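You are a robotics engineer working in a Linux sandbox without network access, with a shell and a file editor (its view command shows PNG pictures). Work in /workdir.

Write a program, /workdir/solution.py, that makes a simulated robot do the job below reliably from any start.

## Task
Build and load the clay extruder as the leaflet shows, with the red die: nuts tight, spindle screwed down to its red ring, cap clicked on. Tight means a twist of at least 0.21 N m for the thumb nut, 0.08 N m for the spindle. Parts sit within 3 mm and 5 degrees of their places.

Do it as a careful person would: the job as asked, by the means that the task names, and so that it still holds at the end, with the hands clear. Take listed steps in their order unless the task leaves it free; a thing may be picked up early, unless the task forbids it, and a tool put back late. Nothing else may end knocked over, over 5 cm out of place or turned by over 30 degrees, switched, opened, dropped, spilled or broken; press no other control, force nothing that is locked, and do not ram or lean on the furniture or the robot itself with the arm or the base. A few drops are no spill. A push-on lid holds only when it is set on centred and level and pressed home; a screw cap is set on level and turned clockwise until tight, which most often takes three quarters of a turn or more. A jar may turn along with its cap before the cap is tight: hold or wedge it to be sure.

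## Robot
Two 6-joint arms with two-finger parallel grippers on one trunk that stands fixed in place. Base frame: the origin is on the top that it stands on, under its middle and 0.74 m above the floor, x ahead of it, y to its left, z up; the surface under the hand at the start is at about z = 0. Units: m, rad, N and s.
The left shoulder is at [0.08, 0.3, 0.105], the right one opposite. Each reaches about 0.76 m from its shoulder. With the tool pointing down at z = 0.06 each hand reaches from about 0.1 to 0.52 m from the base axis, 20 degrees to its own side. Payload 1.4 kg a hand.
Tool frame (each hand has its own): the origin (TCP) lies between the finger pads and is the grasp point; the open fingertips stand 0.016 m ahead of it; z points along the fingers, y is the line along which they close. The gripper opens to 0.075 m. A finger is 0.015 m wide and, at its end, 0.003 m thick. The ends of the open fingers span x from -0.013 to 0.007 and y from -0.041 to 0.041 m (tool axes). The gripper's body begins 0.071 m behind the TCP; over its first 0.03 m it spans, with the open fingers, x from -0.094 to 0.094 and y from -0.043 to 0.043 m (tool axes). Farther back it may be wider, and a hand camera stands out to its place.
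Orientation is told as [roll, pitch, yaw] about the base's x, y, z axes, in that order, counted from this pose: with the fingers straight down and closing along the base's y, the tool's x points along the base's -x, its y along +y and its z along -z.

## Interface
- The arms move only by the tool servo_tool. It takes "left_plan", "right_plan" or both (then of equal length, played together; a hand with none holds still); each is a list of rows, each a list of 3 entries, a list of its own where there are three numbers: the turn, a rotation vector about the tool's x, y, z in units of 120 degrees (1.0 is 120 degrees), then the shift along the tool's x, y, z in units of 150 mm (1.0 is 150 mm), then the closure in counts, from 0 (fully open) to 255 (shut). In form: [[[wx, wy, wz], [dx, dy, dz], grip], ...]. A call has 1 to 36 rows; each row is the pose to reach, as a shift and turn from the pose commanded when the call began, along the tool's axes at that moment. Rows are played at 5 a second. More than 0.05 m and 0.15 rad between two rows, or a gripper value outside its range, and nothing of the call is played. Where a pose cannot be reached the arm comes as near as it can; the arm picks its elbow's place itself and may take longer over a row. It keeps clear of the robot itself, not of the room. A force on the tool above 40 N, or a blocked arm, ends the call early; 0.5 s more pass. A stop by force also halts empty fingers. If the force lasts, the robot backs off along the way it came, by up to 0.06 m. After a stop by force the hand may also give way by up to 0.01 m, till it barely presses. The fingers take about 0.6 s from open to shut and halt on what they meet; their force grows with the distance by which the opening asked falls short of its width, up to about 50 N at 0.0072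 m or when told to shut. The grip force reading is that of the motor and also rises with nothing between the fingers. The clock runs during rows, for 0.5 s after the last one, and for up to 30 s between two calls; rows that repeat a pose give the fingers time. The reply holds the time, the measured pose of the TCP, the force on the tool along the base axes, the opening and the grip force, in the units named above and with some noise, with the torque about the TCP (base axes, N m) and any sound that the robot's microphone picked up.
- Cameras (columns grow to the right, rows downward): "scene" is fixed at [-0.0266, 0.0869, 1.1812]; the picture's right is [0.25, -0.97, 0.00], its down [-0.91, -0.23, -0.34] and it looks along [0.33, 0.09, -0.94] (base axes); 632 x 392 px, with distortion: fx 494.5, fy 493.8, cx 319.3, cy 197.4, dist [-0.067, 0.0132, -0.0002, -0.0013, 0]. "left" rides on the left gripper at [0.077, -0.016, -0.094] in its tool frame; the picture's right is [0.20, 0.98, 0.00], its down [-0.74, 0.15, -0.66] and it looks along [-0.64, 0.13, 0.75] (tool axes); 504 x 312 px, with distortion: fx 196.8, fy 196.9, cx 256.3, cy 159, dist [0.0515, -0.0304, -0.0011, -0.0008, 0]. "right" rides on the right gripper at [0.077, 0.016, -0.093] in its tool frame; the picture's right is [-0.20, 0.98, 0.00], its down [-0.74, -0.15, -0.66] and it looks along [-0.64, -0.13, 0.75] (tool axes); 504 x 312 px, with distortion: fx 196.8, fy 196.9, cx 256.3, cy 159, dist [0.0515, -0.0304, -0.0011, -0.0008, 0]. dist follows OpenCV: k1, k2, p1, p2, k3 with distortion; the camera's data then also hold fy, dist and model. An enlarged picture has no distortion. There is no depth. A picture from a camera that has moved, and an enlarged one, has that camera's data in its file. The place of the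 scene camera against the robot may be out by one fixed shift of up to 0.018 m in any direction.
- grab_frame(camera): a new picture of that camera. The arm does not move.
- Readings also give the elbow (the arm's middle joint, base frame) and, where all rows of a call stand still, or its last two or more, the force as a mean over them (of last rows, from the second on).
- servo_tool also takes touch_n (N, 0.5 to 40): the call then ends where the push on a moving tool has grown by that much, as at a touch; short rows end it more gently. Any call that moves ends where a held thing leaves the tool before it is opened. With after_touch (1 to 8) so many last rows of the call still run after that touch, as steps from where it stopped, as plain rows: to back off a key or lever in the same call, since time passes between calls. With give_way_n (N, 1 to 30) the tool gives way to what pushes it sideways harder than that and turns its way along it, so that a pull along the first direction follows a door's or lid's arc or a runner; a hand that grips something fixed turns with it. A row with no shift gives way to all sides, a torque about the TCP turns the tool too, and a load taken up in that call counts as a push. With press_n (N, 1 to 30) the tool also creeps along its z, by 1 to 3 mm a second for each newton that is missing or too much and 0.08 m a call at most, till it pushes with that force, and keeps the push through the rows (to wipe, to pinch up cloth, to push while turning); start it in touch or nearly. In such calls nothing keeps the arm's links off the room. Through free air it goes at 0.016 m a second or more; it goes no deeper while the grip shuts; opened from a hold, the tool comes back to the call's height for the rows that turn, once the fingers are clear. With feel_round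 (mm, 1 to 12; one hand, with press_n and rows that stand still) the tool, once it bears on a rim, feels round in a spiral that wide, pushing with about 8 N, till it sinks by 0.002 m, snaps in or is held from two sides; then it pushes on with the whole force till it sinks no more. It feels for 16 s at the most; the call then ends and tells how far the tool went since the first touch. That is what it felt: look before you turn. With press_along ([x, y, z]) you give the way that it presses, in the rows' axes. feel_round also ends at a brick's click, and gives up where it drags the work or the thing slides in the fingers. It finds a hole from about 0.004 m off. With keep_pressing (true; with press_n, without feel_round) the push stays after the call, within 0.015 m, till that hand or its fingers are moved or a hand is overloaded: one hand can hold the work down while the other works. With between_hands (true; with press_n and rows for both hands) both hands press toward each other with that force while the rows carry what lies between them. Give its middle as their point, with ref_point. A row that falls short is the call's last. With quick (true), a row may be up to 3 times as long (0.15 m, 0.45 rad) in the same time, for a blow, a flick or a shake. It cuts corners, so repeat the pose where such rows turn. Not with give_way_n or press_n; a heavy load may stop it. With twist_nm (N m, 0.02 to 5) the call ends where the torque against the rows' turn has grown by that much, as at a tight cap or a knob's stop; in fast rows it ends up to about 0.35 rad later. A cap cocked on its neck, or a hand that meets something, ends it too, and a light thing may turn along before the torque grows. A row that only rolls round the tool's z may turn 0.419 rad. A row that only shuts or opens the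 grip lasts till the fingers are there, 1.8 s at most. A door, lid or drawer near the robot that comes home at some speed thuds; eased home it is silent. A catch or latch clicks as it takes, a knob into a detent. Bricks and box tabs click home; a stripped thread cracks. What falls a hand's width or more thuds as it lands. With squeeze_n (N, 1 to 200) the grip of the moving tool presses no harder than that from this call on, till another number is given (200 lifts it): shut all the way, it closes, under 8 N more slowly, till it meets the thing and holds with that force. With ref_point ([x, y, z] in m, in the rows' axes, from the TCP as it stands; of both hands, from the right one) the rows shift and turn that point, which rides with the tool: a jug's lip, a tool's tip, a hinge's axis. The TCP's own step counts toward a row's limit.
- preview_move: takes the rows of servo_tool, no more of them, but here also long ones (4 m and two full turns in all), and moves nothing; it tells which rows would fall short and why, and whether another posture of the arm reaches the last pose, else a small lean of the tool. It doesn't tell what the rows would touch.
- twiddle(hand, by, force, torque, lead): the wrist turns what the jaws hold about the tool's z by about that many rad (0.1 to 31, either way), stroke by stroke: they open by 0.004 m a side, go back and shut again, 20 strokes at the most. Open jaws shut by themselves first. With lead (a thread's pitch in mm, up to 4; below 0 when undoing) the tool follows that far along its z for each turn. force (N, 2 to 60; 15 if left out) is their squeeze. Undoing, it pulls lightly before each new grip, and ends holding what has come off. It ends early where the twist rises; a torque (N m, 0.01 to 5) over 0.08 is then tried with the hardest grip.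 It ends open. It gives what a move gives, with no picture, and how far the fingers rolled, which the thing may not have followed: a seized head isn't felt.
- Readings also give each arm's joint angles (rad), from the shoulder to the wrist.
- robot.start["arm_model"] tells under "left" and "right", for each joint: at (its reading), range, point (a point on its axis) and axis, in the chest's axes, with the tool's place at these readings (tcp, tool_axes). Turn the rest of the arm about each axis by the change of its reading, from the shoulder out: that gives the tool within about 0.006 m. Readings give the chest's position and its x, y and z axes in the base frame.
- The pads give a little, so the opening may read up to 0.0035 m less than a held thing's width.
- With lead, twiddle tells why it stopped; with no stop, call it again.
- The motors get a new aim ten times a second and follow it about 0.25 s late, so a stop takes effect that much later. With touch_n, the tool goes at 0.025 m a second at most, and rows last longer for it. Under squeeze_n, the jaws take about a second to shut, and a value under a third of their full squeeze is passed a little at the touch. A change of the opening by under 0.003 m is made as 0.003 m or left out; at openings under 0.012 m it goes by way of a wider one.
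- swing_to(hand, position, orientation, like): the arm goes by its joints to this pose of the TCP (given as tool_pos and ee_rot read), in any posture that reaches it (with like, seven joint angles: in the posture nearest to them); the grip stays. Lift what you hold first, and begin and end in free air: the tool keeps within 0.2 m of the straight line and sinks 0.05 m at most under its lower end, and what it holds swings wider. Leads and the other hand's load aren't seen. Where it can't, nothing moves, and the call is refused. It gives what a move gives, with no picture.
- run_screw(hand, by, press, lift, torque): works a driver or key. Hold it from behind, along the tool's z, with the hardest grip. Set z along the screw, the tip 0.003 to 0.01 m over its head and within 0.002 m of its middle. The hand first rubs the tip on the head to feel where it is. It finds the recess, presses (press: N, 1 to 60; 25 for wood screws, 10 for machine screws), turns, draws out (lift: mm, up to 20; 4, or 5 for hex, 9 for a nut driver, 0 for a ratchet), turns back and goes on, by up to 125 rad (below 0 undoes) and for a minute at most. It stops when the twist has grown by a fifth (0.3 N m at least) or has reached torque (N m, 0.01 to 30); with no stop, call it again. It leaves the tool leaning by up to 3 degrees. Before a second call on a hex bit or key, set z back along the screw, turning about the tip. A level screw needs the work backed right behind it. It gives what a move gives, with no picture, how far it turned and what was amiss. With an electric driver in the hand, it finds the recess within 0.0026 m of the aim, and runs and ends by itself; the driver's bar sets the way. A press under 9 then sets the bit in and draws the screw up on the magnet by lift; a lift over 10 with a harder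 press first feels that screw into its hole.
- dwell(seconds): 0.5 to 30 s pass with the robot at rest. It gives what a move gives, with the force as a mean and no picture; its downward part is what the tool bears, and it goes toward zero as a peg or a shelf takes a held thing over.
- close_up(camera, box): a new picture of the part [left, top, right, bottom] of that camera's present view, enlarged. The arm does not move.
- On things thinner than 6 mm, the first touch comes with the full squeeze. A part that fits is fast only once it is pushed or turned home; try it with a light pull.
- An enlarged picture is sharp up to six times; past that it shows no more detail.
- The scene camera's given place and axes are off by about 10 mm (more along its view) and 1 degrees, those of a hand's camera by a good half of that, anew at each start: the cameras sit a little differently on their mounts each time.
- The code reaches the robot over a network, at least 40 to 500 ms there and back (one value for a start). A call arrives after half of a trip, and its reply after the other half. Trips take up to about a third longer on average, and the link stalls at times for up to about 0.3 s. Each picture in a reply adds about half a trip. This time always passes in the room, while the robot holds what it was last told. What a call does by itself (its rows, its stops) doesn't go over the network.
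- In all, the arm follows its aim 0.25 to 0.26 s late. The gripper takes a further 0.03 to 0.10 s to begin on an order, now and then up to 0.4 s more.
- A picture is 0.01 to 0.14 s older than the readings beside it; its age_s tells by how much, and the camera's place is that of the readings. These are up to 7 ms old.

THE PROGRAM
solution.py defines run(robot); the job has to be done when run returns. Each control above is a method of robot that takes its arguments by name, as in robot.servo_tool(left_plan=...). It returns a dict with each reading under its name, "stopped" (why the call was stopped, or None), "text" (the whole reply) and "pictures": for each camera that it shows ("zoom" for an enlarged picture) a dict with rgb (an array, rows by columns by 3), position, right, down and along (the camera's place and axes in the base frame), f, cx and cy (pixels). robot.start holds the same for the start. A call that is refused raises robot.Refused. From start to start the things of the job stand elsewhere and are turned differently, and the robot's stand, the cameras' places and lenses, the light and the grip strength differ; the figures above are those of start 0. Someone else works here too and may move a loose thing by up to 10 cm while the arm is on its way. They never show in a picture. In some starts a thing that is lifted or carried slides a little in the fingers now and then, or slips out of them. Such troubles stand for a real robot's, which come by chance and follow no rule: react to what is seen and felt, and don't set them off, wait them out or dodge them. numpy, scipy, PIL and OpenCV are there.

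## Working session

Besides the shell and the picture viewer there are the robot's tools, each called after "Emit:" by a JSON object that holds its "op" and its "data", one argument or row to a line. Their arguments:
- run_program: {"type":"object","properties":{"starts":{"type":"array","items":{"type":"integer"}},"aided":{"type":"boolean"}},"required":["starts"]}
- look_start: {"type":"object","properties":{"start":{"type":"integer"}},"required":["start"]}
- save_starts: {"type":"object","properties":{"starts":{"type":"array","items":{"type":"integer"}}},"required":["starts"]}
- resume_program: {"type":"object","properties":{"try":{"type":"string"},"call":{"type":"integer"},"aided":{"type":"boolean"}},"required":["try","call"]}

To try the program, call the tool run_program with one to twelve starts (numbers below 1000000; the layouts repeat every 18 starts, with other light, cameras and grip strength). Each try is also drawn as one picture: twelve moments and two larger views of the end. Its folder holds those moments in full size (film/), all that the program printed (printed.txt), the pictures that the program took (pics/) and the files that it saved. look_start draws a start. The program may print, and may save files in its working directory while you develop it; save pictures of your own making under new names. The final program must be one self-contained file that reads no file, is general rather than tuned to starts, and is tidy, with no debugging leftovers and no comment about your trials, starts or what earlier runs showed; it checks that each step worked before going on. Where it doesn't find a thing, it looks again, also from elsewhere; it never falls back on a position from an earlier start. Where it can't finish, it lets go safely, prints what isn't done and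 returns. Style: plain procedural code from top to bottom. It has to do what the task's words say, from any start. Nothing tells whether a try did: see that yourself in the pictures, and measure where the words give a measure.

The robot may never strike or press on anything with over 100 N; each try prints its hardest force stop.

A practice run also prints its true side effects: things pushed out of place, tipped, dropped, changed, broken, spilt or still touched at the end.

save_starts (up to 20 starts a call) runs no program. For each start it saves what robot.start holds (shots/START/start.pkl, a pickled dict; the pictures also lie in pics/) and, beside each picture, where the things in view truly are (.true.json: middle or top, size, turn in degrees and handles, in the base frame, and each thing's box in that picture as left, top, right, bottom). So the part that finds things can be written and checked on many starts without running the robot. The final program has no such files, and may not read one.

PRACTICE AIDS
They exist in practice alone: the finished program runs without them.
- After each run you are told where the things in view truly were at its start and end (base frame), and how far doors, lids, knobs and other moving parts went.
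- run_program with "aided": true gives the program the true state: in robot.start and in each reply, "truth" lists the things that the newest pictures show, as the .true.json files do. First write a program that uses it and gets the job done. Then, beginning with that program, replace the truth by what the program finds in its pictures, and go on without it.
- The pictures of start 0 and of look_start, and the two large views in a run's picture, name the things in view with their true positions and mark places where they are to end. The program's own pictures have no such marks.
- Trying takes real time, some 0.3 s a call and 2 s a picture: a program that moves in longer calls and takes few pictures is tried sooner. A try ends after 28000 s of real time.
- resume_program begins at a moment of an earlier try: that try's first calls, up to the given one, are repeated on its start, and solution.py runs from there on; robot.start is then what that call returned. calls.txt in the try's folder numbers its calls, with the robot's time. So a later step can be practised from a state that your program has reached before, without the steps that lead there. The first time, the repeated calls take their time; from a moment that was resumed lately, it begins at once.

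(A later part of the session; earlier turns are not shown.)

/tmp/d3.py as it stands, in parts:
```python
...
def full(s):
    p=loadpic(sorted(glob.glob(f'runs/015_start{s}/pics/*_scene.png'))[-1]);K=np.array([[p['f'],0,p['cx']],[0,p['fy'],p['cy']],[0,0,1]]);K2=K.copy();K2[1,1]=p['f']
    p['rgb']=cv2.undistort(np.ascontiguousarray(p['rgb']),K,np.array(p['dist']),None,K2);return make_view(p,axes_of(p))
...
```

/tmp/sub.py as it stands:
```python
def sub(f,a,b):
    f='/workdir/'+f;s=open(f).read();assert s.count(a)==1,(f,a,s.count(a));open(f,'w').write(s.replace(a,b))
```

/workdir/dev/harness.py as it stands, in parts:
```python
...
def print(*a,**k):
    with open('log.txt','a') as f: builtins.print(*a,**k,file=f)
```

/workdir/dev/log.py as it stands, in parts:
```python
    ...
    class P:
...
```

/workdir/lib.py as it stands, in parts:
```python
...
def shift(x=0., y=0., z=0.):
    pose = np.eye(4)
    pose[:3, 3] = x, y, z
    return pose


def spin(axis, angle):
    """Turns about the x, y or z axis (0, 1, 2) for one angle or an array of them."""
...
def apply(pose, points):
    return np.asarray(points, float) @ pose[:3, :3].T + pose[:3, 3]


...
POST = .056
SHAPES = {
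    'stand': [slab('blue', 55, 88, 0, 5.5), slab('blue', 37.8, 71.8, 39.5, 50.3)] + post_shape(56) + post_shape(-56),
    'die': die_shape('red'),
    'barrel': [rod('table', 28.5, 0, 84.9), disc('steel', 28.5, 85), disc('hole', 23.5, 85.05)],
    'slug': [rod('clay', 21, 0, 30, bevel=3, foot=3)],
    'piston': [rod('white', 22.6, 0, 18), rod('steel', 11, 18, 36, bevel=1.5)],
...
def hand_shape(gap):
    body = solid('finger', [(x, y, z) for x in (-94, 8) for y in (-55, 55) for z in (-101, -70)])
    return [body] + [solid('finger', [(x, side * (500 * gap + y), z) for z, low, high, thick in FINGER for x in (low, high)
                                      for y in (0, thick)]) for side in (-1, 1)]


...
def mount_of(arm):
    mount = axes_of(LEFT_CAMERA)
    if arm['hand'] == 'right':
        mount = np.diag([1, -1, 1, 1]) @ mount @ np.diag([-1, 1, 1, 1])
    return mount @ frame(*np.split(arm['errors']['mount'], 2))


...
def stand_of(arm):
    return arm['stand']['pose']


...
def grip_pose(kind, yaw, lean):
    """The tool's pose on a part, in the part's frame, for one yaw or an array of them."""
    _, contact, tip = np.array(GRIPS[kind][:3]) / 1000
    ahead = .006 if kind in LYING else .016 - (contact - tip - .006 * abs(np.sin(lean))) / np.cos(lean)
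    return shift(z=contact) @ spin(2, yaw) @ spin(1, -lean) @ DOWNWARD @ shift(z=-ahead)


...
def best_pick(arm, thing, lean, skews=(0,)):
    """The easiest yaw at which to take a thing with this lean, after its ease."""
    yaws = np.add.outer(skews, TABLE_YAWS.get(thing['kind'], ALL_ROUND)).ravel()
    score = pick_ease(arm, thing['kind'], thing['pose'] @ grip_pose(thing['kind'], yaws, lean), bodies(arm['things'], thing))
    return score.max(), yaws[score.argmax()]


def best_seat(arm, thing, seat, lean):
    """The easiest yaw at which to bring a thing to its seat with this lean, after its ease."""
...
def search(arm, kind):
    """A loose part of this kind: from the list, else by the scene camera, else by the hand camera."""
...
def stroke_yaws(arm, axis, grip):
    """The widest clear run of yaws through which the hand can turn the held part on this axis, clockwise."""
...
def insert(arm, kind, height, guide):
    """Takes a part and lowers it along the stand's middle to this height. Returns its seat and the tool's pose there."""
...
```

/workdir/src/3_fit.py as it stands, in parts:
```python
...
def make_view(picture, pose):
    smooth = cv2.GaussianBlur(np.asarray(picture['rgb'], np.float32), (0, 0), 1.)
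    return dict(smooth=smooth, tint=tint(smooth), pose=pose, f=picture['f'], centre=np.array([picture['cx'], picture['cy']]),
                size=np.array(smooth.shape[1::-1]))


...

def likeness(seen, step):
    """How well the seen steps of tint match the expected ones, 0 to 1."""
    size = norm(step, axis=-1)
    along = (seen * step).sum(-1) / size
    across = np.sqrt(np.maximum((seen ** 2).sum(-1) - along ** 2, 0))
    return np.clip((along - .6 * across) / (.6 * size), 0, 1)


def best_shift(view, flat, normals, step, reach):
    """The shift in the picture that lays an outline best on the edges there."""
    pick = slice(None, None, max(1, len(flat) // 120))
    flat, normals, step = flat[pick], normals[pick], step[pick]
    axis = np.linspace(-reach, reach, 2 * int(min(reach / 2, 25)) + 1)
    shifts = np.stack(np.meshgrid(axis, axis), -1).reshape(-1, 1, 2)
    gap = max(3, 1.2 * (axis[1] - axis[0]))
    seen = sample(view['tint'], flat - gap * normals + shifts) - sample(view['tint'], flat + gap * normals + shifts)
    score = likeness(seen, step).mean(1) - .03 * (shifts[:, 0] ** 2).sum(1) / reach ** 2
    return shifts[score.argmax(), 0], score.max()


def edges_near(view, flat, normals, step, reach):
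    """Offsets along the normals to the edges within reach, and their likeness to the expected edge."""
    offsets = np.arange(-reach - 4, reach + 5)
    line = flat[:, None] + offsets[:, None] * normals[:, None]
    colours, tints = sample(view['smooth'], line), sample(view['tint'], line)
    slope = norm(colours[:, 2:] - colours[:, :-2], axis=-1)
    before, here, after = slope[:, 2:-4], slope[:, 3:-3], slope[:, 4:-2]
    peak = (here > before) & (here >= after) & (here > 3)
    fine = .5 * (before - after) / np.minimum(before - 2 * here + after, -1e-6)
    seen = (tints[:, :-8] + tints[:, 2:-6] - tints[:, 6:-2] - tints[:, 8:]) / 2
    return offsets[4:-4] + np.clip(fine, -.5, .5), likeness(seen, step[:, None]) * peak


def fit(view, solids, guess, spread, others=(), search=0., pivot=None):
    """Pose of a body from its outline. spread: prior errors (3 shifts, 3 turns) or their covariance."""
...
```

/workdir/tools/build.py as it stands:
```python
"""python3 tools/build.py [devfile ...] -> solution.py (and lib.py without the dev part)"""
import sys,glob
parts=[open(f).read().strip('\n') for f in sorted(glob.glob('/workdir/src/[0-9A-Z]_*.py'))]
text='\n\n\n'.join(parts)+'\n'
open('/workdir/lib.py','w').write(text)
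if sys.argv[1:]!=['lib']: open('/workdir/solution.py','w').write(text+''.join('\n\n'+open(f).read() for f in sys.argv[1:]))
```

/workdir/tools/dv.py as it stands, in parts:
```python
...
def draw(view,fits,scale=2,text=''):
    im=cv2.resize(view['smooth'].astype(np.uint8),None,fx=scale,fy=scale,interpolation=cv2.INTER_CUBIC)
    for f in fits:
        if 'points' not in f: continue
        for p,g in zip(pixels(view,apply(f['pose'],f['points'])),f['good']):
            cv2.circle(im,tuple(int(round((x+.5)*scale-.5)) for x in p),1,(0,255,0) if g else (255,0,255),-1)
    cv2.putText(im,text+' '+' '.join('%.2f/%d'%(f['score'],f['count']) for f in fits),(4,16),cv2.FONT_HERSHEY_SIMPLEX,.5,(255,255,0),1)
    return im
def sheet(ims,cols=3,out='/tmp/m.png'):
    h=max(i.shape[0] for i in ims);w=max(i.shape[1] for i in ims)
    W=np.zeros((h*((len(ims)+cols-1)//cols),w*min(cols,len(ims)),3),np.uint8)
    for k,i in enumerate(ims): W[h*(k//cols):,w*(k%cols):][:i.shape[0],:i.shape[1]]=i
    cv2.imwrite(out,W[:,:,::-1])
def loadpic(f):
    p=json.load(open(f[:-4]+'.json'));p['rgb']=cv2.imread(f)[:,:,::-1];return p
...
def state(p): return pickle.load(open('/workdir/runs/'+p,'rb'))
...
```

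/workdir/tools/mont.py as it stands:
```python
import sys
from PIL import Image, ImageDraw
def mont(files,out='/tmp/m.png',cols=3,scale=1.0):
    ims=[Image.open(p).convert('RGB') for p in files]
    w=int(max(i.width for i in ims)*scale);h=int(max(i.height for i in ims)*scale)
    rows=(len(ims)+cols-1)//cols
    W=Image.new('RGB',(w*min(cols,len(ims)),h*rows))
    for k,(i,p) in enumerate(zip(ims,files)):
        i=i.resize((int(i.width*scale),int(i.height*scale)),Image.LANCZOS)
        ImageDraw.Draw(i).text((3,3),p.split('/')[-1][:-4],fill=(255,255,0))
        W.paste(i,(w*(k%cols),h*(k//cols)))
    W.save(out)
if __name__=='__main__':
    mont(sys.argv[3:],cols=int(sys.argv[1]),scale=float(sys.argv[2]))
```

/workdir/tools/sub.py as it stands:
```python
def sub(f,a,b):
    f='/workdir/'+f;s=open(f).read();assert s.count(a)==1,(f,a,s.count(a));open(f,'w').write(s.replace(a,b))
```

```bash
cd /workdir && grep -h "held.*nut\|grasp.*nut" runs/045_start8/log.txt | head -8 | cut -c1-150; grep -A14 "# fasten_spindle" runs/045_start6/log.txt | cut -c1-700; grep -A14 "# seat_handle" runs/045_start6/log.txt | cut -c1-500; cat > /tmp/a.py <<'E'
import sys;sys.path.insert(0,'tools')
from dv import *
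for n in (1,3,5,6,7,8):
    arm=state('045_start%d/state_07.pkl'%n);S=stand_of(arm);print(n,arm['errors']['offset'],S[:2,3])
    for kind,y,z,leans in (('nut',POST,.189,range(24,52,3)),('nut',-POST,.189,range(24,52,3)),('spindle',0,.1775,range(40,68,3))):
        o=[]
        for l in leans:
            arm['held']=dict(kind=kind)
            try: o.append(round(np.degrees(np.ptp(stroke_yaws(arm,S@shift(0,y,z),grip_pose(kind,0,np.radians(l)))))))
            except Setback: o.append(0)
        print('  ',kind,leans[0],o)
E
python3 /tmp/a.py; ls runs/045_start1/fit*in_handle* runs/045_start5/fit*in_handle*
```

```text
  held 553 nut gap 28.6 fit 0.87/126 [-1.   1.1 10.6] lean 26.9 side -0.5 
  grasp 521 nut True lean 27 [497.  281.1  -3. ] gap 28.6
  held 593 nut gap 28.6 fit 0.87/129 [ 0.1  1.1 10.3] lean 27.0 side 0.5 
  grasp 570 nut True lean 27 [241.5 639.3  -4. ] gap 28.6
  held 630 nut gap 28.5 fit 0.84/113 [0.2 0.9 9.2] lean 27.4 side -0.6 
  grasp 608 nut True lean 27 [382.3 478.2  -2.9] gap 28.5
  held 661 nut gap 28.5 fit 0.80/116 [-0.6  1.1 10.6] lean 26.8 side 0.4 
  grasp 646 nut True lean 27 [ 41.9 655.5  -4. ] gap 28.5
# fasten_spindle 1710.1
  not seen block kept
  held 1731 spindle gap 27.0 fit 0.41/63 [-0.3  0.6  7.2] lean -64.1 side 0.1 
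  grasp 1717 spindle True lean -64 [531.6  26.1   1.7] gap 27.0
  laid [303.7 120.8  20.2]
  not seen cap kept
  held 1764 spindle gap 27.2 fit 0.69/116 [-0.   1.8  7.1] lean 48.4 side 0.9 
  grasp 1750 spindle True lean 48 [340.7 180.2   3.7] gap 27.2
  held 1773 spindle gap 27.2 fit 0.27/47 [-0.   1.8  7.1] lean 48.4 side 0.9 
  held 1774 spindle gap 27.2 fit 0.28/48 [-0.   1.8  7.1] lean 48.4 side 0.9 
  guide crosshead [-0.2  0.3 -0.1] 0.75/58
  lower [-0.4  0.1  7.5] >-2 [-2.2  1.2  4.4] >-4 [-0.1  2.5  4. ] >8 [-0.7 -1.3  7.9] >-2 [-2.1 -0.4  4.5] >-4 [-1.   0.5  4.2] >8 [1.  1.5 7.2] >-2 [-0.3  2.5  4.2] >-4 [1.2 3.2 3.9] >8 [ 1.6 -0.7  8.2] >-2 [-0.6  0.   3.8] >-4 [0.5 1.3 3.6] >8 [-1.1  0.5  7.5] >-2 [-2.8  1.6  4. ] >-4 [-2.8  1.9  3.9] >8 [-1.4 -2.7  7.3] >-2 [-2.4 -2.1  4. ] >-4 [-1.2 -0.1  3.4] >8 [1.1 2.7 7. ] >-2 [-3.5  0.2  1.9 -0.  -0.3 -0.1] [-0.6  0.4  0.3]
107   HEARD thud, thud 1853.7
  at regrip < screw_down < screw_in < fasten_spindle t 1860.3
Setback: the spindle is not on its thread.
# seat_handle 2295.7
  not seen cap kept
  held 2318 handle gap 26.9 fit 0.94/143 [ 1.3  1.7 10. ] lean 4.9 side -0.8 
  grasp 2301 handle True lean 6 [228.2 332.2  -1. ] gap 26.9
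  laid [ 61.2 600.   24. ]
  held 2352 handle gap 26.9 fit 0.78/131 [ 0.2  2.  11.9] lean 39.5 side 0.2 
  grasp 2337 handle True lean 40 [ 65.1 600.1  -0.4] gap 26.9
  held 2358 handle gap 26.9 fit 0.52/87 [ 1.   2.2 10.8] lean 40.0 side -0.1 
  held 2360 handle gap 26.9 fit 0.58/97 [ 0.9  2.2 10.8] lean 39.9 side -0.4 
  guide crosshead [0.9 0.2 0.2] 1.00/43
  lower  [-1.2  0.2 36.1  0.2 -3.8 -0.1] [-0.3  0.7 -1.2]
  at aims_for < glide < glide < lower < lower < insert < seat_handle t 2360.0
Setback: a pose is out of reach.
  laid [247.6 -41.   21.4]
  held 2401 handle gap 26.9 fit 0.78/124 [-3.2  2.  16. ] lean 40.1 side 0.3 
1 [-0.   -0.   -0.    0.05 -0.01  0.02] [ 0.35 -0.2 ]
   nut 24 [112, 120, 128, 128, 128, 128, 132, 132, 132, 124]
   nut 24 [120, 120, 128, 128, 128, 128, 128, 128, 128, 128]
   spindle 40 [108, 116, 116, 116, 116, 116, 120, 120, 116, 116]
3 [-0.    0.   -0.01 -0.   -0.02 -0.  ] [ 0.36 -0.3 ]
   nut 24 [108, 116, 120, 124, 124, 124, 124, 124, 124, 124]
   nut 24 [108, 116, 120, 124, 124, 124, 128, 128, 128, 124]
   spindle 40 [104, 112, 112, 112, 112, 116, 116, 116, 116, 116]
5 [ 0.    0.01 -0.01 -0.03  0.02  0.05] [ 0.37 -0.2 ]
   nut 24 [100, 108, 116, 116, 124, 124, 124, 128, 128, 120]
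   nut 24 [104, 112, 112, 120, 120, 120, 128, 128, 128, 128]
   spindle 40 [108, 108, 112, 116, 116, 116, 116, 116, 120, 120]
6 [-0.   -0.    0.01 -0.07  0.05 -0.02] [0.37 0.31]
   nut 24 [92, 100, 108, 116, 116, 120, 120, 124, 124, 124]
   nut 24 [92, 100, 108, 116, 116, 120, 124, 124, 124, 124]
   spindle 40 [100, 104, 108, 112, 112, 112, 112, 116, 116, 116]
7 [-0.    0.   -0.01  0.06  0.01  0.03] [0.35 0.3 ]
   nut 24 [124, 124, 128, 132, 132, 132, 132, 132, 132, 128]
   nut 24 [120, 128, 128, 128, 132, 132, 132, 132, 128, 128]
   spindle 40 [112, 112, 112, 116, 116, 120, 120, 120, 116, 116]
8 [-0.    0.01 -0.01  0.05 -0.   -0.02] [0.35 0.25]
   nut 24 [124, 124, 128, 132, 132, 132, 132, 132, 132, 128]
   nut 24 [120, 128, 128, 128, 128, 132, 132, 132, 132, 128]
   spindle 40 [112, 116, 116, 116, 116, 116, 116, 116, 116, 116]
runs/045_start1/fit_050_in_handle.png
runs/045_start1/fit_051_in_handle.png
runs/045_start1/fit_052_in_handle.png
runs/045_start1/fit_053_in_handle.png
runs/045_start1/fit_054_in_handle.png
runs/045_start1/fit_055_in_handle.png
runs/045_start5/fit_048_in_handle.png
runs/045_start5/fit_049_in_handle.png
runs/045_start5/fit_050_in_handle.png
runs/045_start5/fit_051_in_handle.png
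runs/045_start5/fit_052_in_handle.png
runs/045_start5/fit_053_in_handle.png
```

```bash
cd /workdir && ls runs/045_start6/fit*spindle* runs/045_start3/fit*spindle*; grep -A30 "# fasten_spindle" runs/045_start{1,3,5,6}/log.txt | grep "held\|lower" | cut -c6-330; python3 tools/mont.py 3 1 $(ls runs/045_start6/fit*spindle* | sed -n '2,4p;6,7p') runs/045_start1/fit_050_in_handle.png runs/045_start1/fit_051_in_handle.png runs/045_start5/fit_048_in_handle.png runs/045_start5/fit_049_in_handle.png
```

```text
runs/045_start3/fit_037_spindle.png
runs/045_start3/fit_038_spindle.png
runs/045_start3/fit_039_spindle.png
runs/045_start3/fit_040_spindle.png
runs/045_start3/fit_041_spindle.png
runs/045_start6/fit_038_spindle.png
runs/045_start6/fit_039_spindle.png
runs/045_start6/fit_040_spindle.png
runs/045_start6/fit_041_spindle.png
runs/045_start6/fit_043_spindle.png
runs/045_start6/fit_044_spindle.png
runs/045_start6/fit_045_spindle.png
045_start1/log.txt-  held 1586 spindle gap 27.0 fit 0.48/82 [0.4 0.  3.6] lean 60.2 side 0.4 
045_start1/log.txt-  held 1597 spindle gap 27.0 fit 0.29/48 [0.4 0.  3.6] lean 60.2 side 0.4 
045_start1/log.txt-  held 1599 spindle gap 27.0 fit 0.30/49 [0.4 0.  3.6] lean 60.2 side 0.4 
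045_start1/log.txt-  lower [ 0.4 -0.5  8.3] >-2 [-0.7 -0.2 -1.2  0.2  0.5 -0.7] [-0.5  0.6 -1.1]
045_start1/log.txt-  held 3188 handle gap 26.9 fit 0.18/20 [-3.4 -1.1 14.4] lean -36.8 side 0.2 
045_start1/log.txt-  held 3251 handle gap 26.2 fit 0.14/14 [-2.4  0.9 13.8] lean -30.5 side -0.1 
045_start1/log.txt-  held 3302 handle gap 26.9 fit 1.00/144 [-0.7  0.2 13.3] lean 35.7 side -0.1 
045_start1/log.txt-  held 3308 handle gap 26.9 fit 0.71/95 [-0.7  0.2 13.4] lean 35.7 side -0.6 
045_start3/log.txt-  held 1566 spindle gap 26.9 fit 0.43/67 [-0.5  0.3  6.5] lean 81.9 side -0.4 
045_start3/log.txt-  held 1620 spindle gap 27.2 fit 0.57/95 [-2.5 -0.   7.2] lean 59.9 side -0.3 
045_start3/log.txt-  STOP stopped in row 9 (right hand): the held thing left the tool; the comma 1624.6
045_start3/log.txt-Setback: the arm was stopped on its way (stopped in row 9 (right hand): the held thing left the tool; the commanded pose is now the measured one).
045_start3/log.txt-  held 1689 spindle gap 27.2 fit 0.52/86 [-2.7  0.3  4.4] lean 60.0 side 0.2 
045_start3/log.txt-  held 1702 spindle gap 27.2 fit 0.19/31 [-2.7  0.3  4.4] lean 60.0 side 0.2 
045_start3/log.txt-  held 1704 spindle gap 27.2 fit 0.26/43 [-2.7  0.3  4.4] lean 60.0 side 0.2 
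045_start3/log.txt-  lower [0.6 0.1 7.6] >-2 [ 0.1  1.5 -0.1  0.  -0.4  0.5] [ 0.  -1.9 -0.7]
045_start5/log.txt-  held 1679 spindle gap 27.2 fit 0.48/76 [-0.6 -1.5  6.6] lean 76.2 side -0.3 
045_start5/log.txt-  held 1720 spindle gap 27.2 fit 0.62/94 [-1.3 -1.3  6.7] lean 55.9 side -0.3 
045_start5/log.txt-  held 1727 spindle gap 27.2 fit 0.26/40 [-1.3 -1.3  6.7] lean 55.9 side -0.3 
045_start5/log.txt-  held 1729 spindle gap 27.2 fit 0.28/43 [-1.3 -1.3  6.7] lean 55.9 side -0.3 
045_start5/log.txt-  lower [ 0.1 -0.2  7.2] >-2 [ 0.7  2.  -1.8  0.6  0.2 -0.1] [ 0.8 -1.5 -1.2]
045_start5/log.txt-  held 2673 handle gap 26.9 fit 0.97/140 [ 0.1 -1.2 12.4] lean -23.5 side 2.1 
045_start5/log.txt-  held 2708 handle gap 26.9 fit 1.00/159 [ 1.6 -1.2 12.4] lean 35.7 side -0.4 
045_start5/log.txt-  held 2716 handle gap 26.9 fit 0.69/107 [ 1.5 -1.2 12.6] lean 35.7 side -0.9 
045_start5/log.txt-  held 2718 handle gap 26.9 fit 0.68/104 [ 1.5 -1.1 12.5] lean 35.7 side -0.7 
045_start5/log.txt-  lower [-0.8 -0.5 31.2] >24 [ 0.3 -0.1 21.7] >15 [-0.3 -0.4 16.7] >7 [1.1 0.4 4.4] >-2 [ 0.7  0.2 -1.2  0.2  0.1  0.1] [0.6 0.7 0.4]
045_start6/log.txt-  held 1731 spindle gap 27.0 fit 0.41/63 [-0.3  0.6  7.2] lean -64.1 side 0.1 
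045_start6/log.txt-  held 1764 spindle gap 27.2 fit 0.69/116 [-0.   1.8  7.1] lean 48.4 side 0.9 
045_start6/log.txt-  held 1773 spindle gap 27.2 fit 0.27/47 [-0.   1.8  7.1] lean 48.4 side 0.9 
045_start6/log.txt-  held 1774 spindle gap 27.2 fit 0.28/48 [-0.   1.8  7.1] lean 48.4 side 0.9 
045_start6/log.txt-  lower [-0.4  0.1  7.5] >-2 [-2.2  1.2  4.4] >-4 [-0.1  2.5  4. ] >8 [-0.7 -1.3  7.9] >-2 [-2.1 -0.4  4.5] >-4 [-1.   0.5  4.2] >8 [1.  1.5 7.2] >-2 [-0.3  2.5  4.2] >-4 [1.2 3.2 3.9] >8 [ 1.6 -0.7  8.2] >-2 [-0.6  0.   3.8] >-4 [0.5 1.3 3.6] >8 [-1.1  0.5  7.5] >-2 [-2.8  1.6  4. ] >-4 [-2.8  1.9  3.9] 
045_start6/log.txt-  held 1917 spindle gap 27.2 fit 0.51/83 [0.7 1.9 8.3] lean 44.8 side 1.7 
045_start6/log.txt-  held 1942 spindle gap 27.0 fit 0.25/41 [0.7 1.9 8.3] lean 44.8 side 1.7 
045_start6/log.txt-  held 1944 spindle gap 27.0 fit 0.29/47 [0.7 1.9 8.3] lean 44.8 side 1.7 
045_start6/log.txt-  lower [0.4 0.2 8.5] >-2 [ 1.2  2.3 -1.7  0.3 -0.4  0.7] [1.9 0.5 0.3]
045_start6/log.txt-  held 2318 handle gap 26.9 fit 0.94/143 [ 1.3  1.7 10. ] lean 4.9 side -0.8 
045_start6/log.txt-  held 2352 handle gap 26.9 fit 0.78/131 [ 0.2  2.  11.9] lean 39.5 side 0.2 
```

View /tmp/m.png

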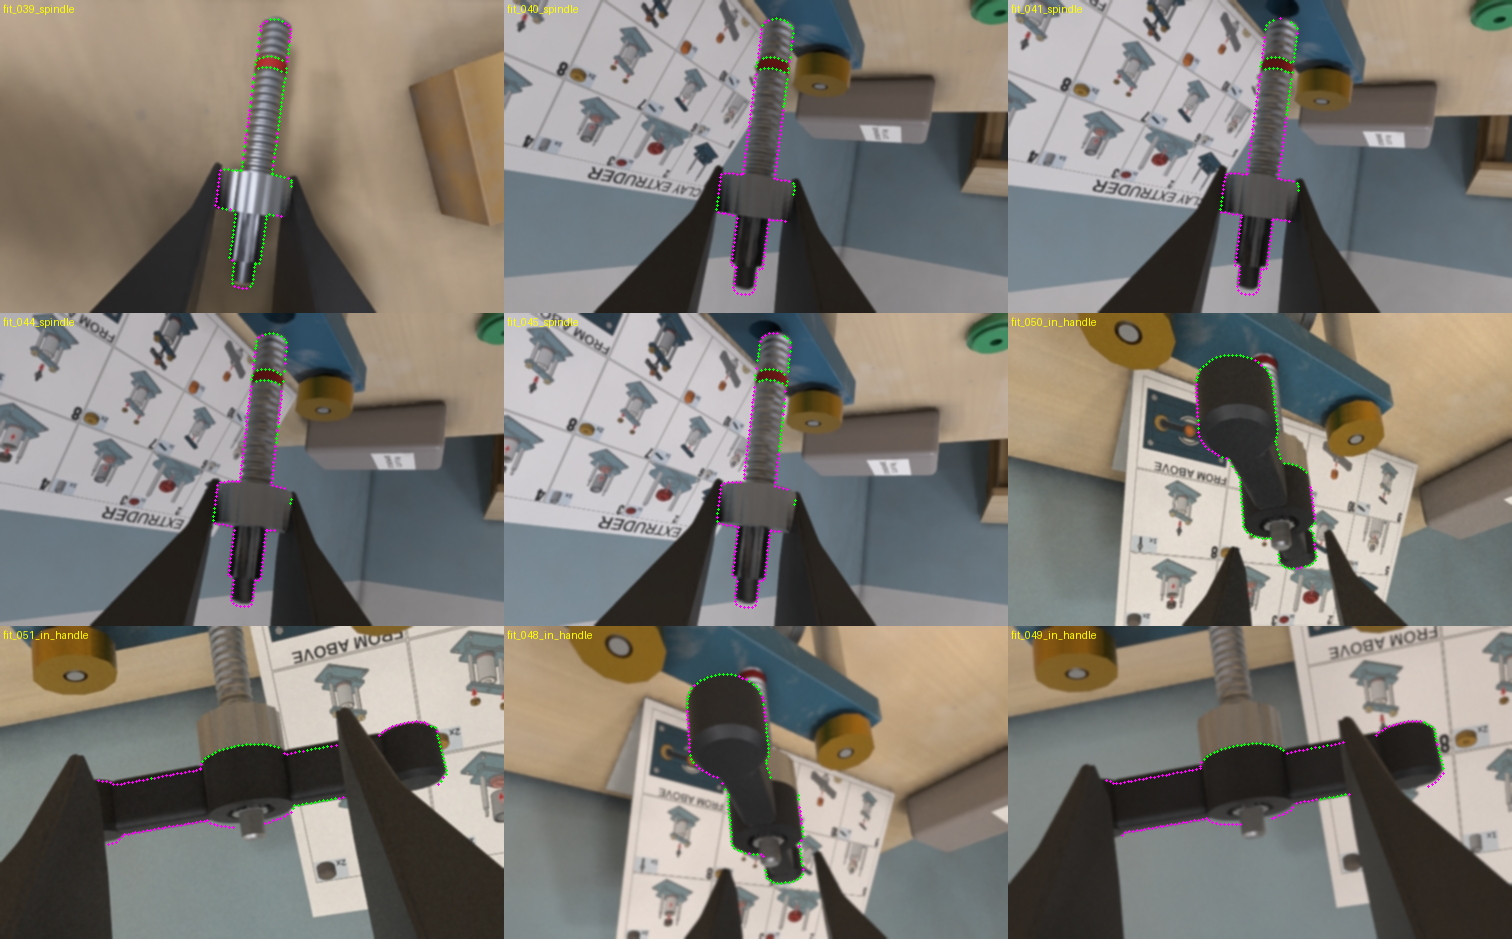

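```bash
cd /workdir && cat > /tmp/e.py <<'E'
import sys;sys.path.insert(0,'tools')
from sub import sub
F='src/3_fit.py'
sub(F,'''def likeness(seen, step):
    """How well the seen steps of tint match the expected ones, 0 to 1."""
    size = norm(step, axis=-1)
    along = (seen * step).sum(-1) / size
    across = np.sqrt(np.maximum((seen ** 2).sum(-1) - along ** 2, 0))
    return np.clip((along - .6 * across) / (.6 * size), 0, 1)
''','''def likeness(view, seen, step):
    """How well the seen steps of tint match the expected ones, 0 to 1. A lenient view gives some credit to any edge."""
    size = norm(step, axis=-1)
    along = (seen * step).sum(-1) / size
    across = np.sqrt(np.maximum((seen ** 2).sum(-1) - along ** 2, 0))
    return np.clip((along - .6 * across) / (.6 * size), view.get('lenient', 0) * np.minimum(norm(seen, axis=-1) / .15, 1), 1)
''')
sub(F,"likeness(seen, step).mean(1)","likeness(view, seen, step).mean(1)")
sub(F,"likeness(seen, step[:, None])","likeness(view, seen, step[:, None])")
E
python3 /tmp/e.py; python3 tools/build.py lib; cat > tools/heldpics.py <<'E'
import sys,re,os;sys.path.insert(0,'tools')
from dv import *
def pics(run,tag):
    raw=sorted(glob.glob(f'/workdir/runs/{run}/pics/*zoom*.png'));small=None;out=[]
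    fs=sorted(glob.glob(f'/workdir/runs/{run}/fit_[0-9][0-9][0-9]_{tag}.png'))
    if not fs: return []
    small=np.array([cv2.resize(cv2.imread(f),(32,20),interpolation=cv2.INTER_AREA) for f in raw],float)
    for f in fs:
        d=abs(small-cv2.resize(cv2.imread(f),(32,20),interpolation=cv2.INTER_AREA)).mean((1,2,3));out.append(raw[d.argmin()])
    return out
def helds(run,kind):
    L=[re.search(r'gap ([\d.]+) fit.*\[(.*?)\] lean (\S+)',l) for l in open(f'/workdir/runs/{run}/log.txt') if re.search(r' held \d+ '+kind,l)]
    return [(p,float(m[1])/1e3,np.array(m[2].split(),float)/1e3,float(m[3])) for p,m in zip(pics(run,kind),L)]
E
cat > /tmp/a.py <<'E'
import sys;sys.path.insert(0,'tools')
from heldpics import *
ims=[]
for run in ('045_start1','045_start3','045_start5','045_start6'):
    arm=state(run+'/state_07.pkl');print(run)
    for p,gap,c,lean in helds(run,'spindle'):
        view=make_view(loadpic(p),mount_of(arm));shape=SHAPES['spindle'];guess=inverse(grip_pose('spindle',0,np.radians(round(lean/2)*2)));others=[(hand_shape(gap),np.eye(4))];pivot=apply(guess,[0,0,.065]);o=''
        for len_,sp in ((0,.012),(.6,.012),(.6,.08)):
            v=dict(view,lenient=len_);spread=[.003,.001,.003,.015,sp,.015]
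            f=fit(v,shape,guess,spread,others,search=.006,pivot=pivot);f=fit(v,shape,f['pose'],spread,others,pivot=pivot);P=f['pose']
            o+=' | %.2f %s %.1f tip %s'%(f['score'],(apply(P,[0,0,.065])*1e3).round(1),np.degrees(np.arctan2(-P[0,2],-P[2,2])),(apply(inverse(guess)@P,[0,0,0])*1e3).round(1))
        print(round(lean/2)*2,o);ims.append(draw(v,[f],1))
sheet(ims[-12:],4)
E
python3 /tmp/a.py
```

```text
045_start1
60  | 0.49 [0.5 0.  3.6] 60.1 tip [-2.4 -0.4  0.8] | 0.68 [ 0.3 -0.   4. ] 60.3 tip [-2.2 -0.2  0.7] | 0.68 [-0.1 -0.1  4.6] 61.9 tip [-3.3 -0.1  0.8]
60  | 0.26 [0.6 0.  3.3] 60.0 tip [-2.6 -0.2  0.8] | 0.73 [0.5 0.2 3.5] 60.5 tip [-2.9 -0.3  0.8] | 0.77 [-0.1 -0.1  4.8] 62.4 tip [-3.7 -0.2  0.7]
60  | 0.22 [0.6 0.  3.2] 60.0 tip [-2.8 -0.2  0.8] | 0.76 [0.5 0.1 3.6] 60.3 tip [-2.7 -0.4  0.8] | 0.77 [ 0.  -0.   4.5] 61.7 tip [-3.2 -0.3  0.7]
045_start3
82  | 0.41 [-0.7  0.1  8.5] 81.8 tip [2.9 0.3 0.4] | 0.68 [-0.5  0.3  7.1] 82.1 tip [1.1 0.7 0.4] | 0.64 [-0.5  0.3  7.3] 82.2 tip [1.1 0.7 0.4]
60  | 0.51 [-2.5  0.3  5.5] 60.4 tip [0.3 0.6 2.4] | 0.75 [-2.5  0.1  6.4] 60.3 tip [1.2 0.3 2. ] | 0.81 [-3.1  0.   6.4] 63.7 tip [-2.3  1.1  2.7]
60  | 0.59 [-2.6  0.4  4.1] 60.5 tip [-1.   0.2  3.2] | 0.75 [-2.7  0.3  4.4] 61.1 tip [-1.3  0.2  3.2] | 0.80 [-3.4 -0.1  5.7] 63.3 tip [-2.3  0.5  3.2]
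60  | 0.17 [-2.5  0.6  4.1] 60.1 tip [-0.5  0.1  3.1] | 0.80 [-2.8  0.2  5. ] 61.0 tip [-0.6  0.2  3. ] | 0.82 [-3.3  0.   5.6] 62.9 tip [-1.9  0.4  3.1]
60  | 0.18 [-2.5  0.6  4.1] 60.1 tip [-0.4  0.1  3.1] | 0.76 [-2.7  0.3  4.5] 60.8 tip [-0.8  0.2  3.1] | 0.78 [-3.3  0.   5.6] 62.8 tip [-1.8  0.4  3.2]
045_start5
76  | 0.51 [-0.7 -1.6  6.8] 76.2 tip [ 0.7 -1.2  0.5] | 0.64 [-0.6 -1.4  6.5] 76.3 tip [ 0.3 -1.2  0.5] | 0.63 [-0.6 -1.4  6.4] 76.6 tip [-0.2 -1.1  0.5]
56  | 0.63 [-1.4 -1.3  6.6] 56.3 tip [ 0.9 -0.8  0.8] | 0.76 [-1.3 -1.2  6.3] 56.2 tip [ 0.8 -0.8  0.9] | 0.76 [-1.3 -1.2  6.2] 57.1 tip [-0.3 -0.6  1. ]
56  | 0.22 [-1.1  0.1  6.2] 56.1 tip [ 0.6 -1.1  0.8] | 0.73 [-1.  -1.2  5.9] 56.3 tip [ 0.2 -0.8  0.9] | 0.70 [-1.7 -1.4  7.1] 58.0 tip [-0.3 -0.7  0.8]
56  | 0.20 [-1.4 -0.1  7.3] 56.1 tip [ 1.8 -1.3  0.4] | 0.71 [-1.  -1.2  5.9] 56.3 tip [ 0.1 -0.8  0.9] | 0.72 [-1.7 -1.4  7.1] 57.9 tip [-0.3 -0.7  0.8]
045_start6
-64  | 0.41 [-1.7  1.6 10.2] -63.7 tip [-3.3  1.6 -3.3] | 0.69 [-2.8  2.1 11.4] -63.9 tip [-3.7  1.7 -4.9] | 0.69 [-2.8  2.1 11.4] -63.9 tip [-3.7  1.7 -4.9]
48  | 0.67 [-0.2  1.8  7.4] 48.7 tip [ 0.4  0.8 -0.8] | 0.89 [-0.2  1.8  7.4] 48.8 tip [ 0.2  0.8 -0.7] | 0.91 [-0.6  1.9  8.1] 50.5 tip [-0.9  0.7 -0.9]
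48  | 0.20 [0.9 1.4 4.8] 47.9 tip [-1.4  0.6  0.2] | 0.79 [0.1 1.7 6.7] 48.6 tip [-0.2  0.9 -0.5] | 0.86 [-1.1  2.   8.7] 50.6 tip [-0.3  0.9 -0.9]
48  | 0.20 [0.9 1.4 4.9] 47.8 tip [-1.2  0.8  0.1] | 0.80 [0.1 1.7 6.7] 48.6 tip [-0.2  0.9 -0.5] | 0.86 [-1.   1.9  8.7] 50.5 tip [-0.1  0.9 -0.9]
44  | 0.54 [0.7 2.  8.3] 44.9 tip [ 0.1  0.1 -2.1] | 0.94 [0.8 1.9 8.4] 45.2 tip [-0.2  0.  -2.2] | 0.96 [0.4 2.  8.8] 46.2 tip [-0.9 -0.1 -2.2]
44  | 0.22 [2.4 1.2 3.9] 43.9 tip [-3.1  0.2 -0.1] | 0.93 [0.8 2.  8.2] 44.7 tip [ 0.2  0.5 -2.1] | 0.96 [0.2 2.1 8.9] 45.8 tip [-0.2  0.4 -2.2]
44  | 0.21 [2.5 1.2 3.8] 43.9 tip [-3.2  0.2 -0.1] | 0.92 [0.8 1.9 8.2] 44.9 tip [-0.1  0.4 -2.1] | 0.96 [0.2 2.1 9. ] 46.1 tip [-0.4  0.3 -2.2]
```

View /tmp/m.png

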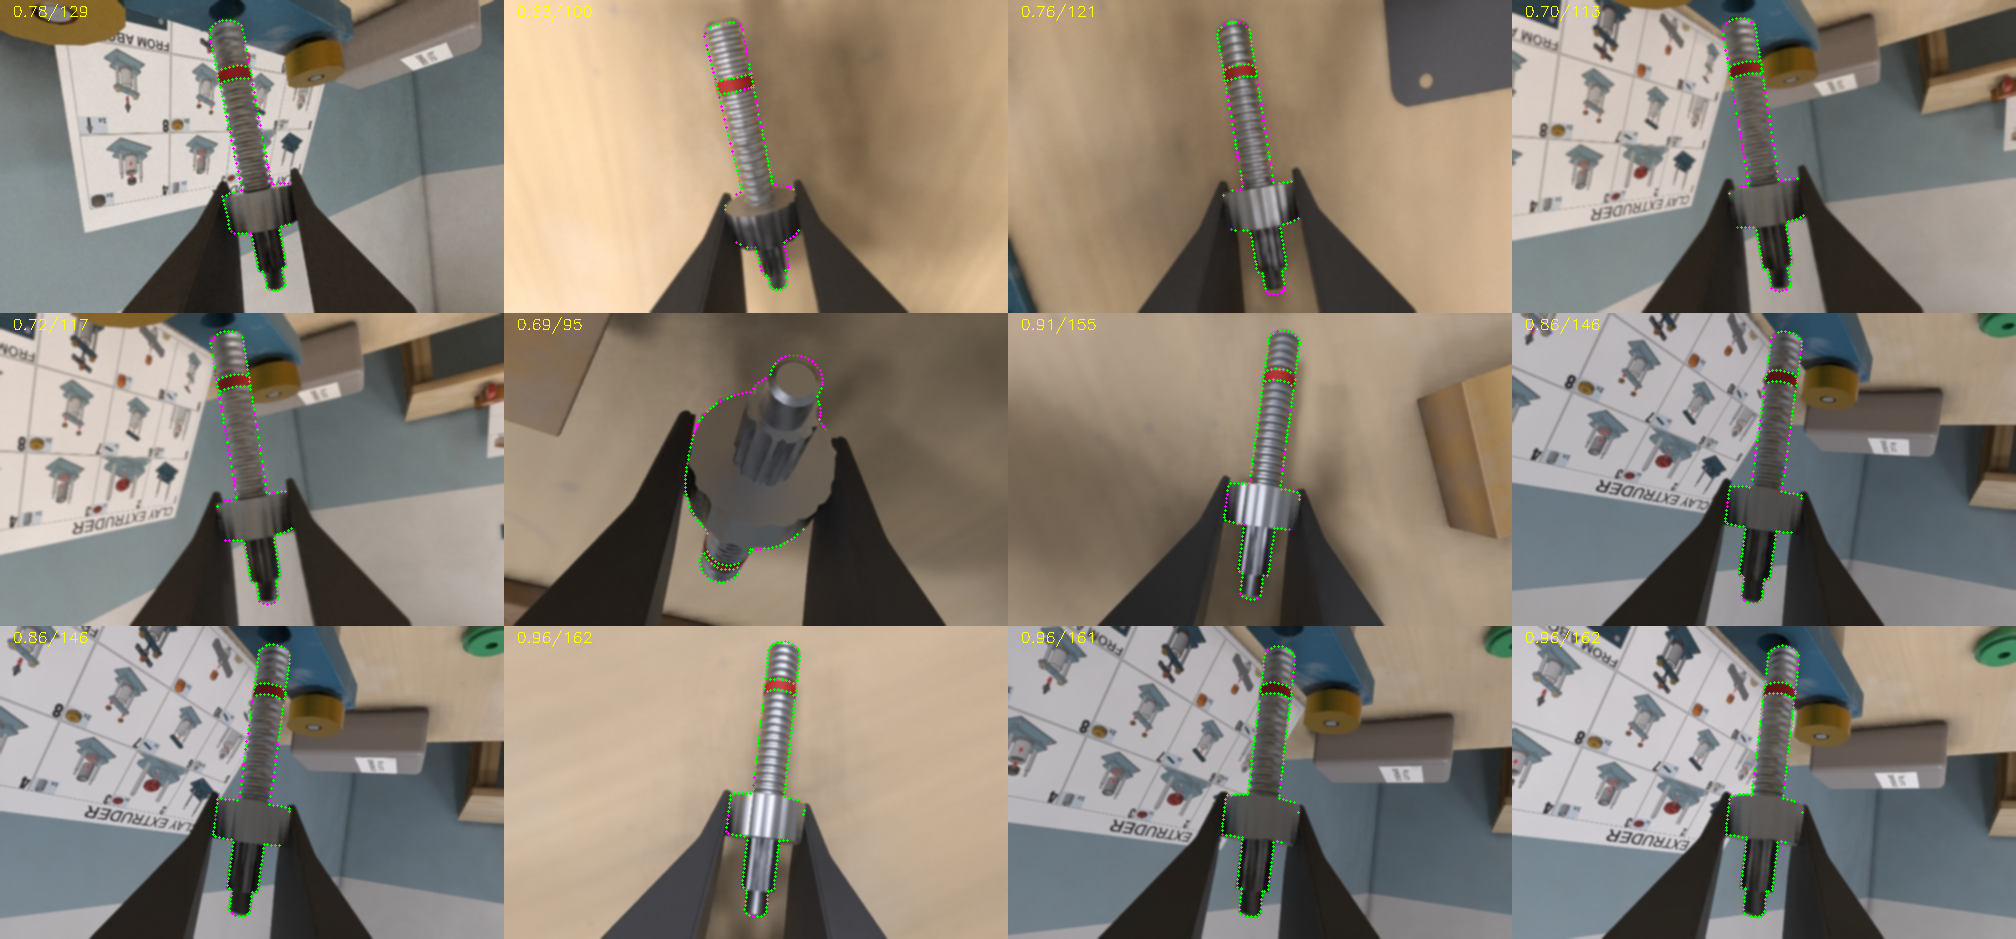

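```bash
cd /workdir && cat > /tmp/a.py <<'E'
import sys;sys.path.insert(0,'tools')
from dv import *
for n in (1,5,6):
    arm=state('045_start%d/state_10.pkl'%n);S=stand_of(arm);print(n,arm['errors']['offset'],S[:2,3])
    for j4 in (0,-.05):
      arm['errors']['offset'][3]+=j4
      for kind,z in (('handle',.2385),('cap',.258)):
        th=dict(kind=kind,pose=shift(.3,arm['foot'][1,3]*1.8))
        print('  ',kind,[round(1e3*best_seat(arm,th,S@shift(z=z),np.radians(l))[0]) for l in range(24,60,4)],[round(1e3*best_pick(dict(arm,things=[]),dict(kind=kind,pose=shift(.4,.3*np.sign(S[1,3]))@spin(2,np.pi/2*0)),np.radians(l))[0]) for l in range(24,60,4)])
arm=state('045_start6/state_10.pkl')
im=np.full((500,900,3),255,np.uint8)
def px(p): return (int(450-p[1]*450),int(450-p[0]*450))
for p in arm['bare']: cv2.circle(im,px(p),2,(0,150,0),-1)
for t in arm['things']: cv2.circle(im,px(t['pose'][:2,3]),4,(0,0,255),-1)
cv2.circle(im,px((.273,-.093)),6,(255,0,0),2)
cv2.imwrite('/tmp/b.png',im)
E
python3 /tmp/a.py; python3 tools/mont.py 2 1 /tmp/b.png runs/045_start6/film/11*.png
```

```text
1 [-0.   -0.   -0.    0.05 -0.01  0.02] [ 0.35 -0.2 ]
   handle [-17, -8, 1, 3, 3, 3, 3, 3, 3] [12, 12, 12, 12, 12, 12, 12, 7, -2]
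   cap [-7, 3, 5, 4, 4, 4, 4, 4, 4] [12, 12, 12, 12, 12, 12, 12, 4, -6]
   handle [-22, -13, -4, 3, 3, 3, 3, 3, 3] [12, 12, 12, 12, 12, 12, 12, 7, -2]
   cap [-12, -2, 5, 4, 4, 4, 4, 4, 4] [12, 12, 12, 12, 12, 12, 12, 4, -6]
5 [ 0.    0.01 -0.01 -0.03  0.02  0.05] [ 0.37 -0.2 ]
   handle [-25, -15, -5, 3, 3, 3, 3, 3, 3] [12, 12, 12, 12, 12, 12, 12, 7, -2]
   cap [-13, -2, 5, 4, 4, 4, 4, 4, 4] [12, 12, 12, 12, 12, 12, 12, 4, -6]
   handle [-30, -20, -10, -1, 3, 3, 3, 3, 3] [12, 12, 12, 12, 12, 12, 12, 7, -2]
   cap [-18, -7, 3, 4, 4, 4, 4, 4, 4] [12, 12, 12, 12, 12, 12, 12, 4, -6]
6 [-0.   -0.    0.01 -0.07  0.05 -0.02] [0.37 0.31]
   handle [-39, -31, -25, -18, -12, -6, 0, 2, 2] [12, 12, 12, 12, 12, 12, 12, 7, -2]
   cap [-16, -5, 5, 5, 5, 5, 5, 4, 4] [12, 12, 12, 12, 12, 12, 12, 4, -6]
   handle [-44, -36, -30, -23, -17, -11, -5, 0, 2] [12, 12, 12, 12, 12, 12, 12, 7, -2]
   cap [-21, -10, 0, 5, 5, 5, 5, 4, 4] [12, 12, 12, 12, 12, 12, 12, 4, -6]
```

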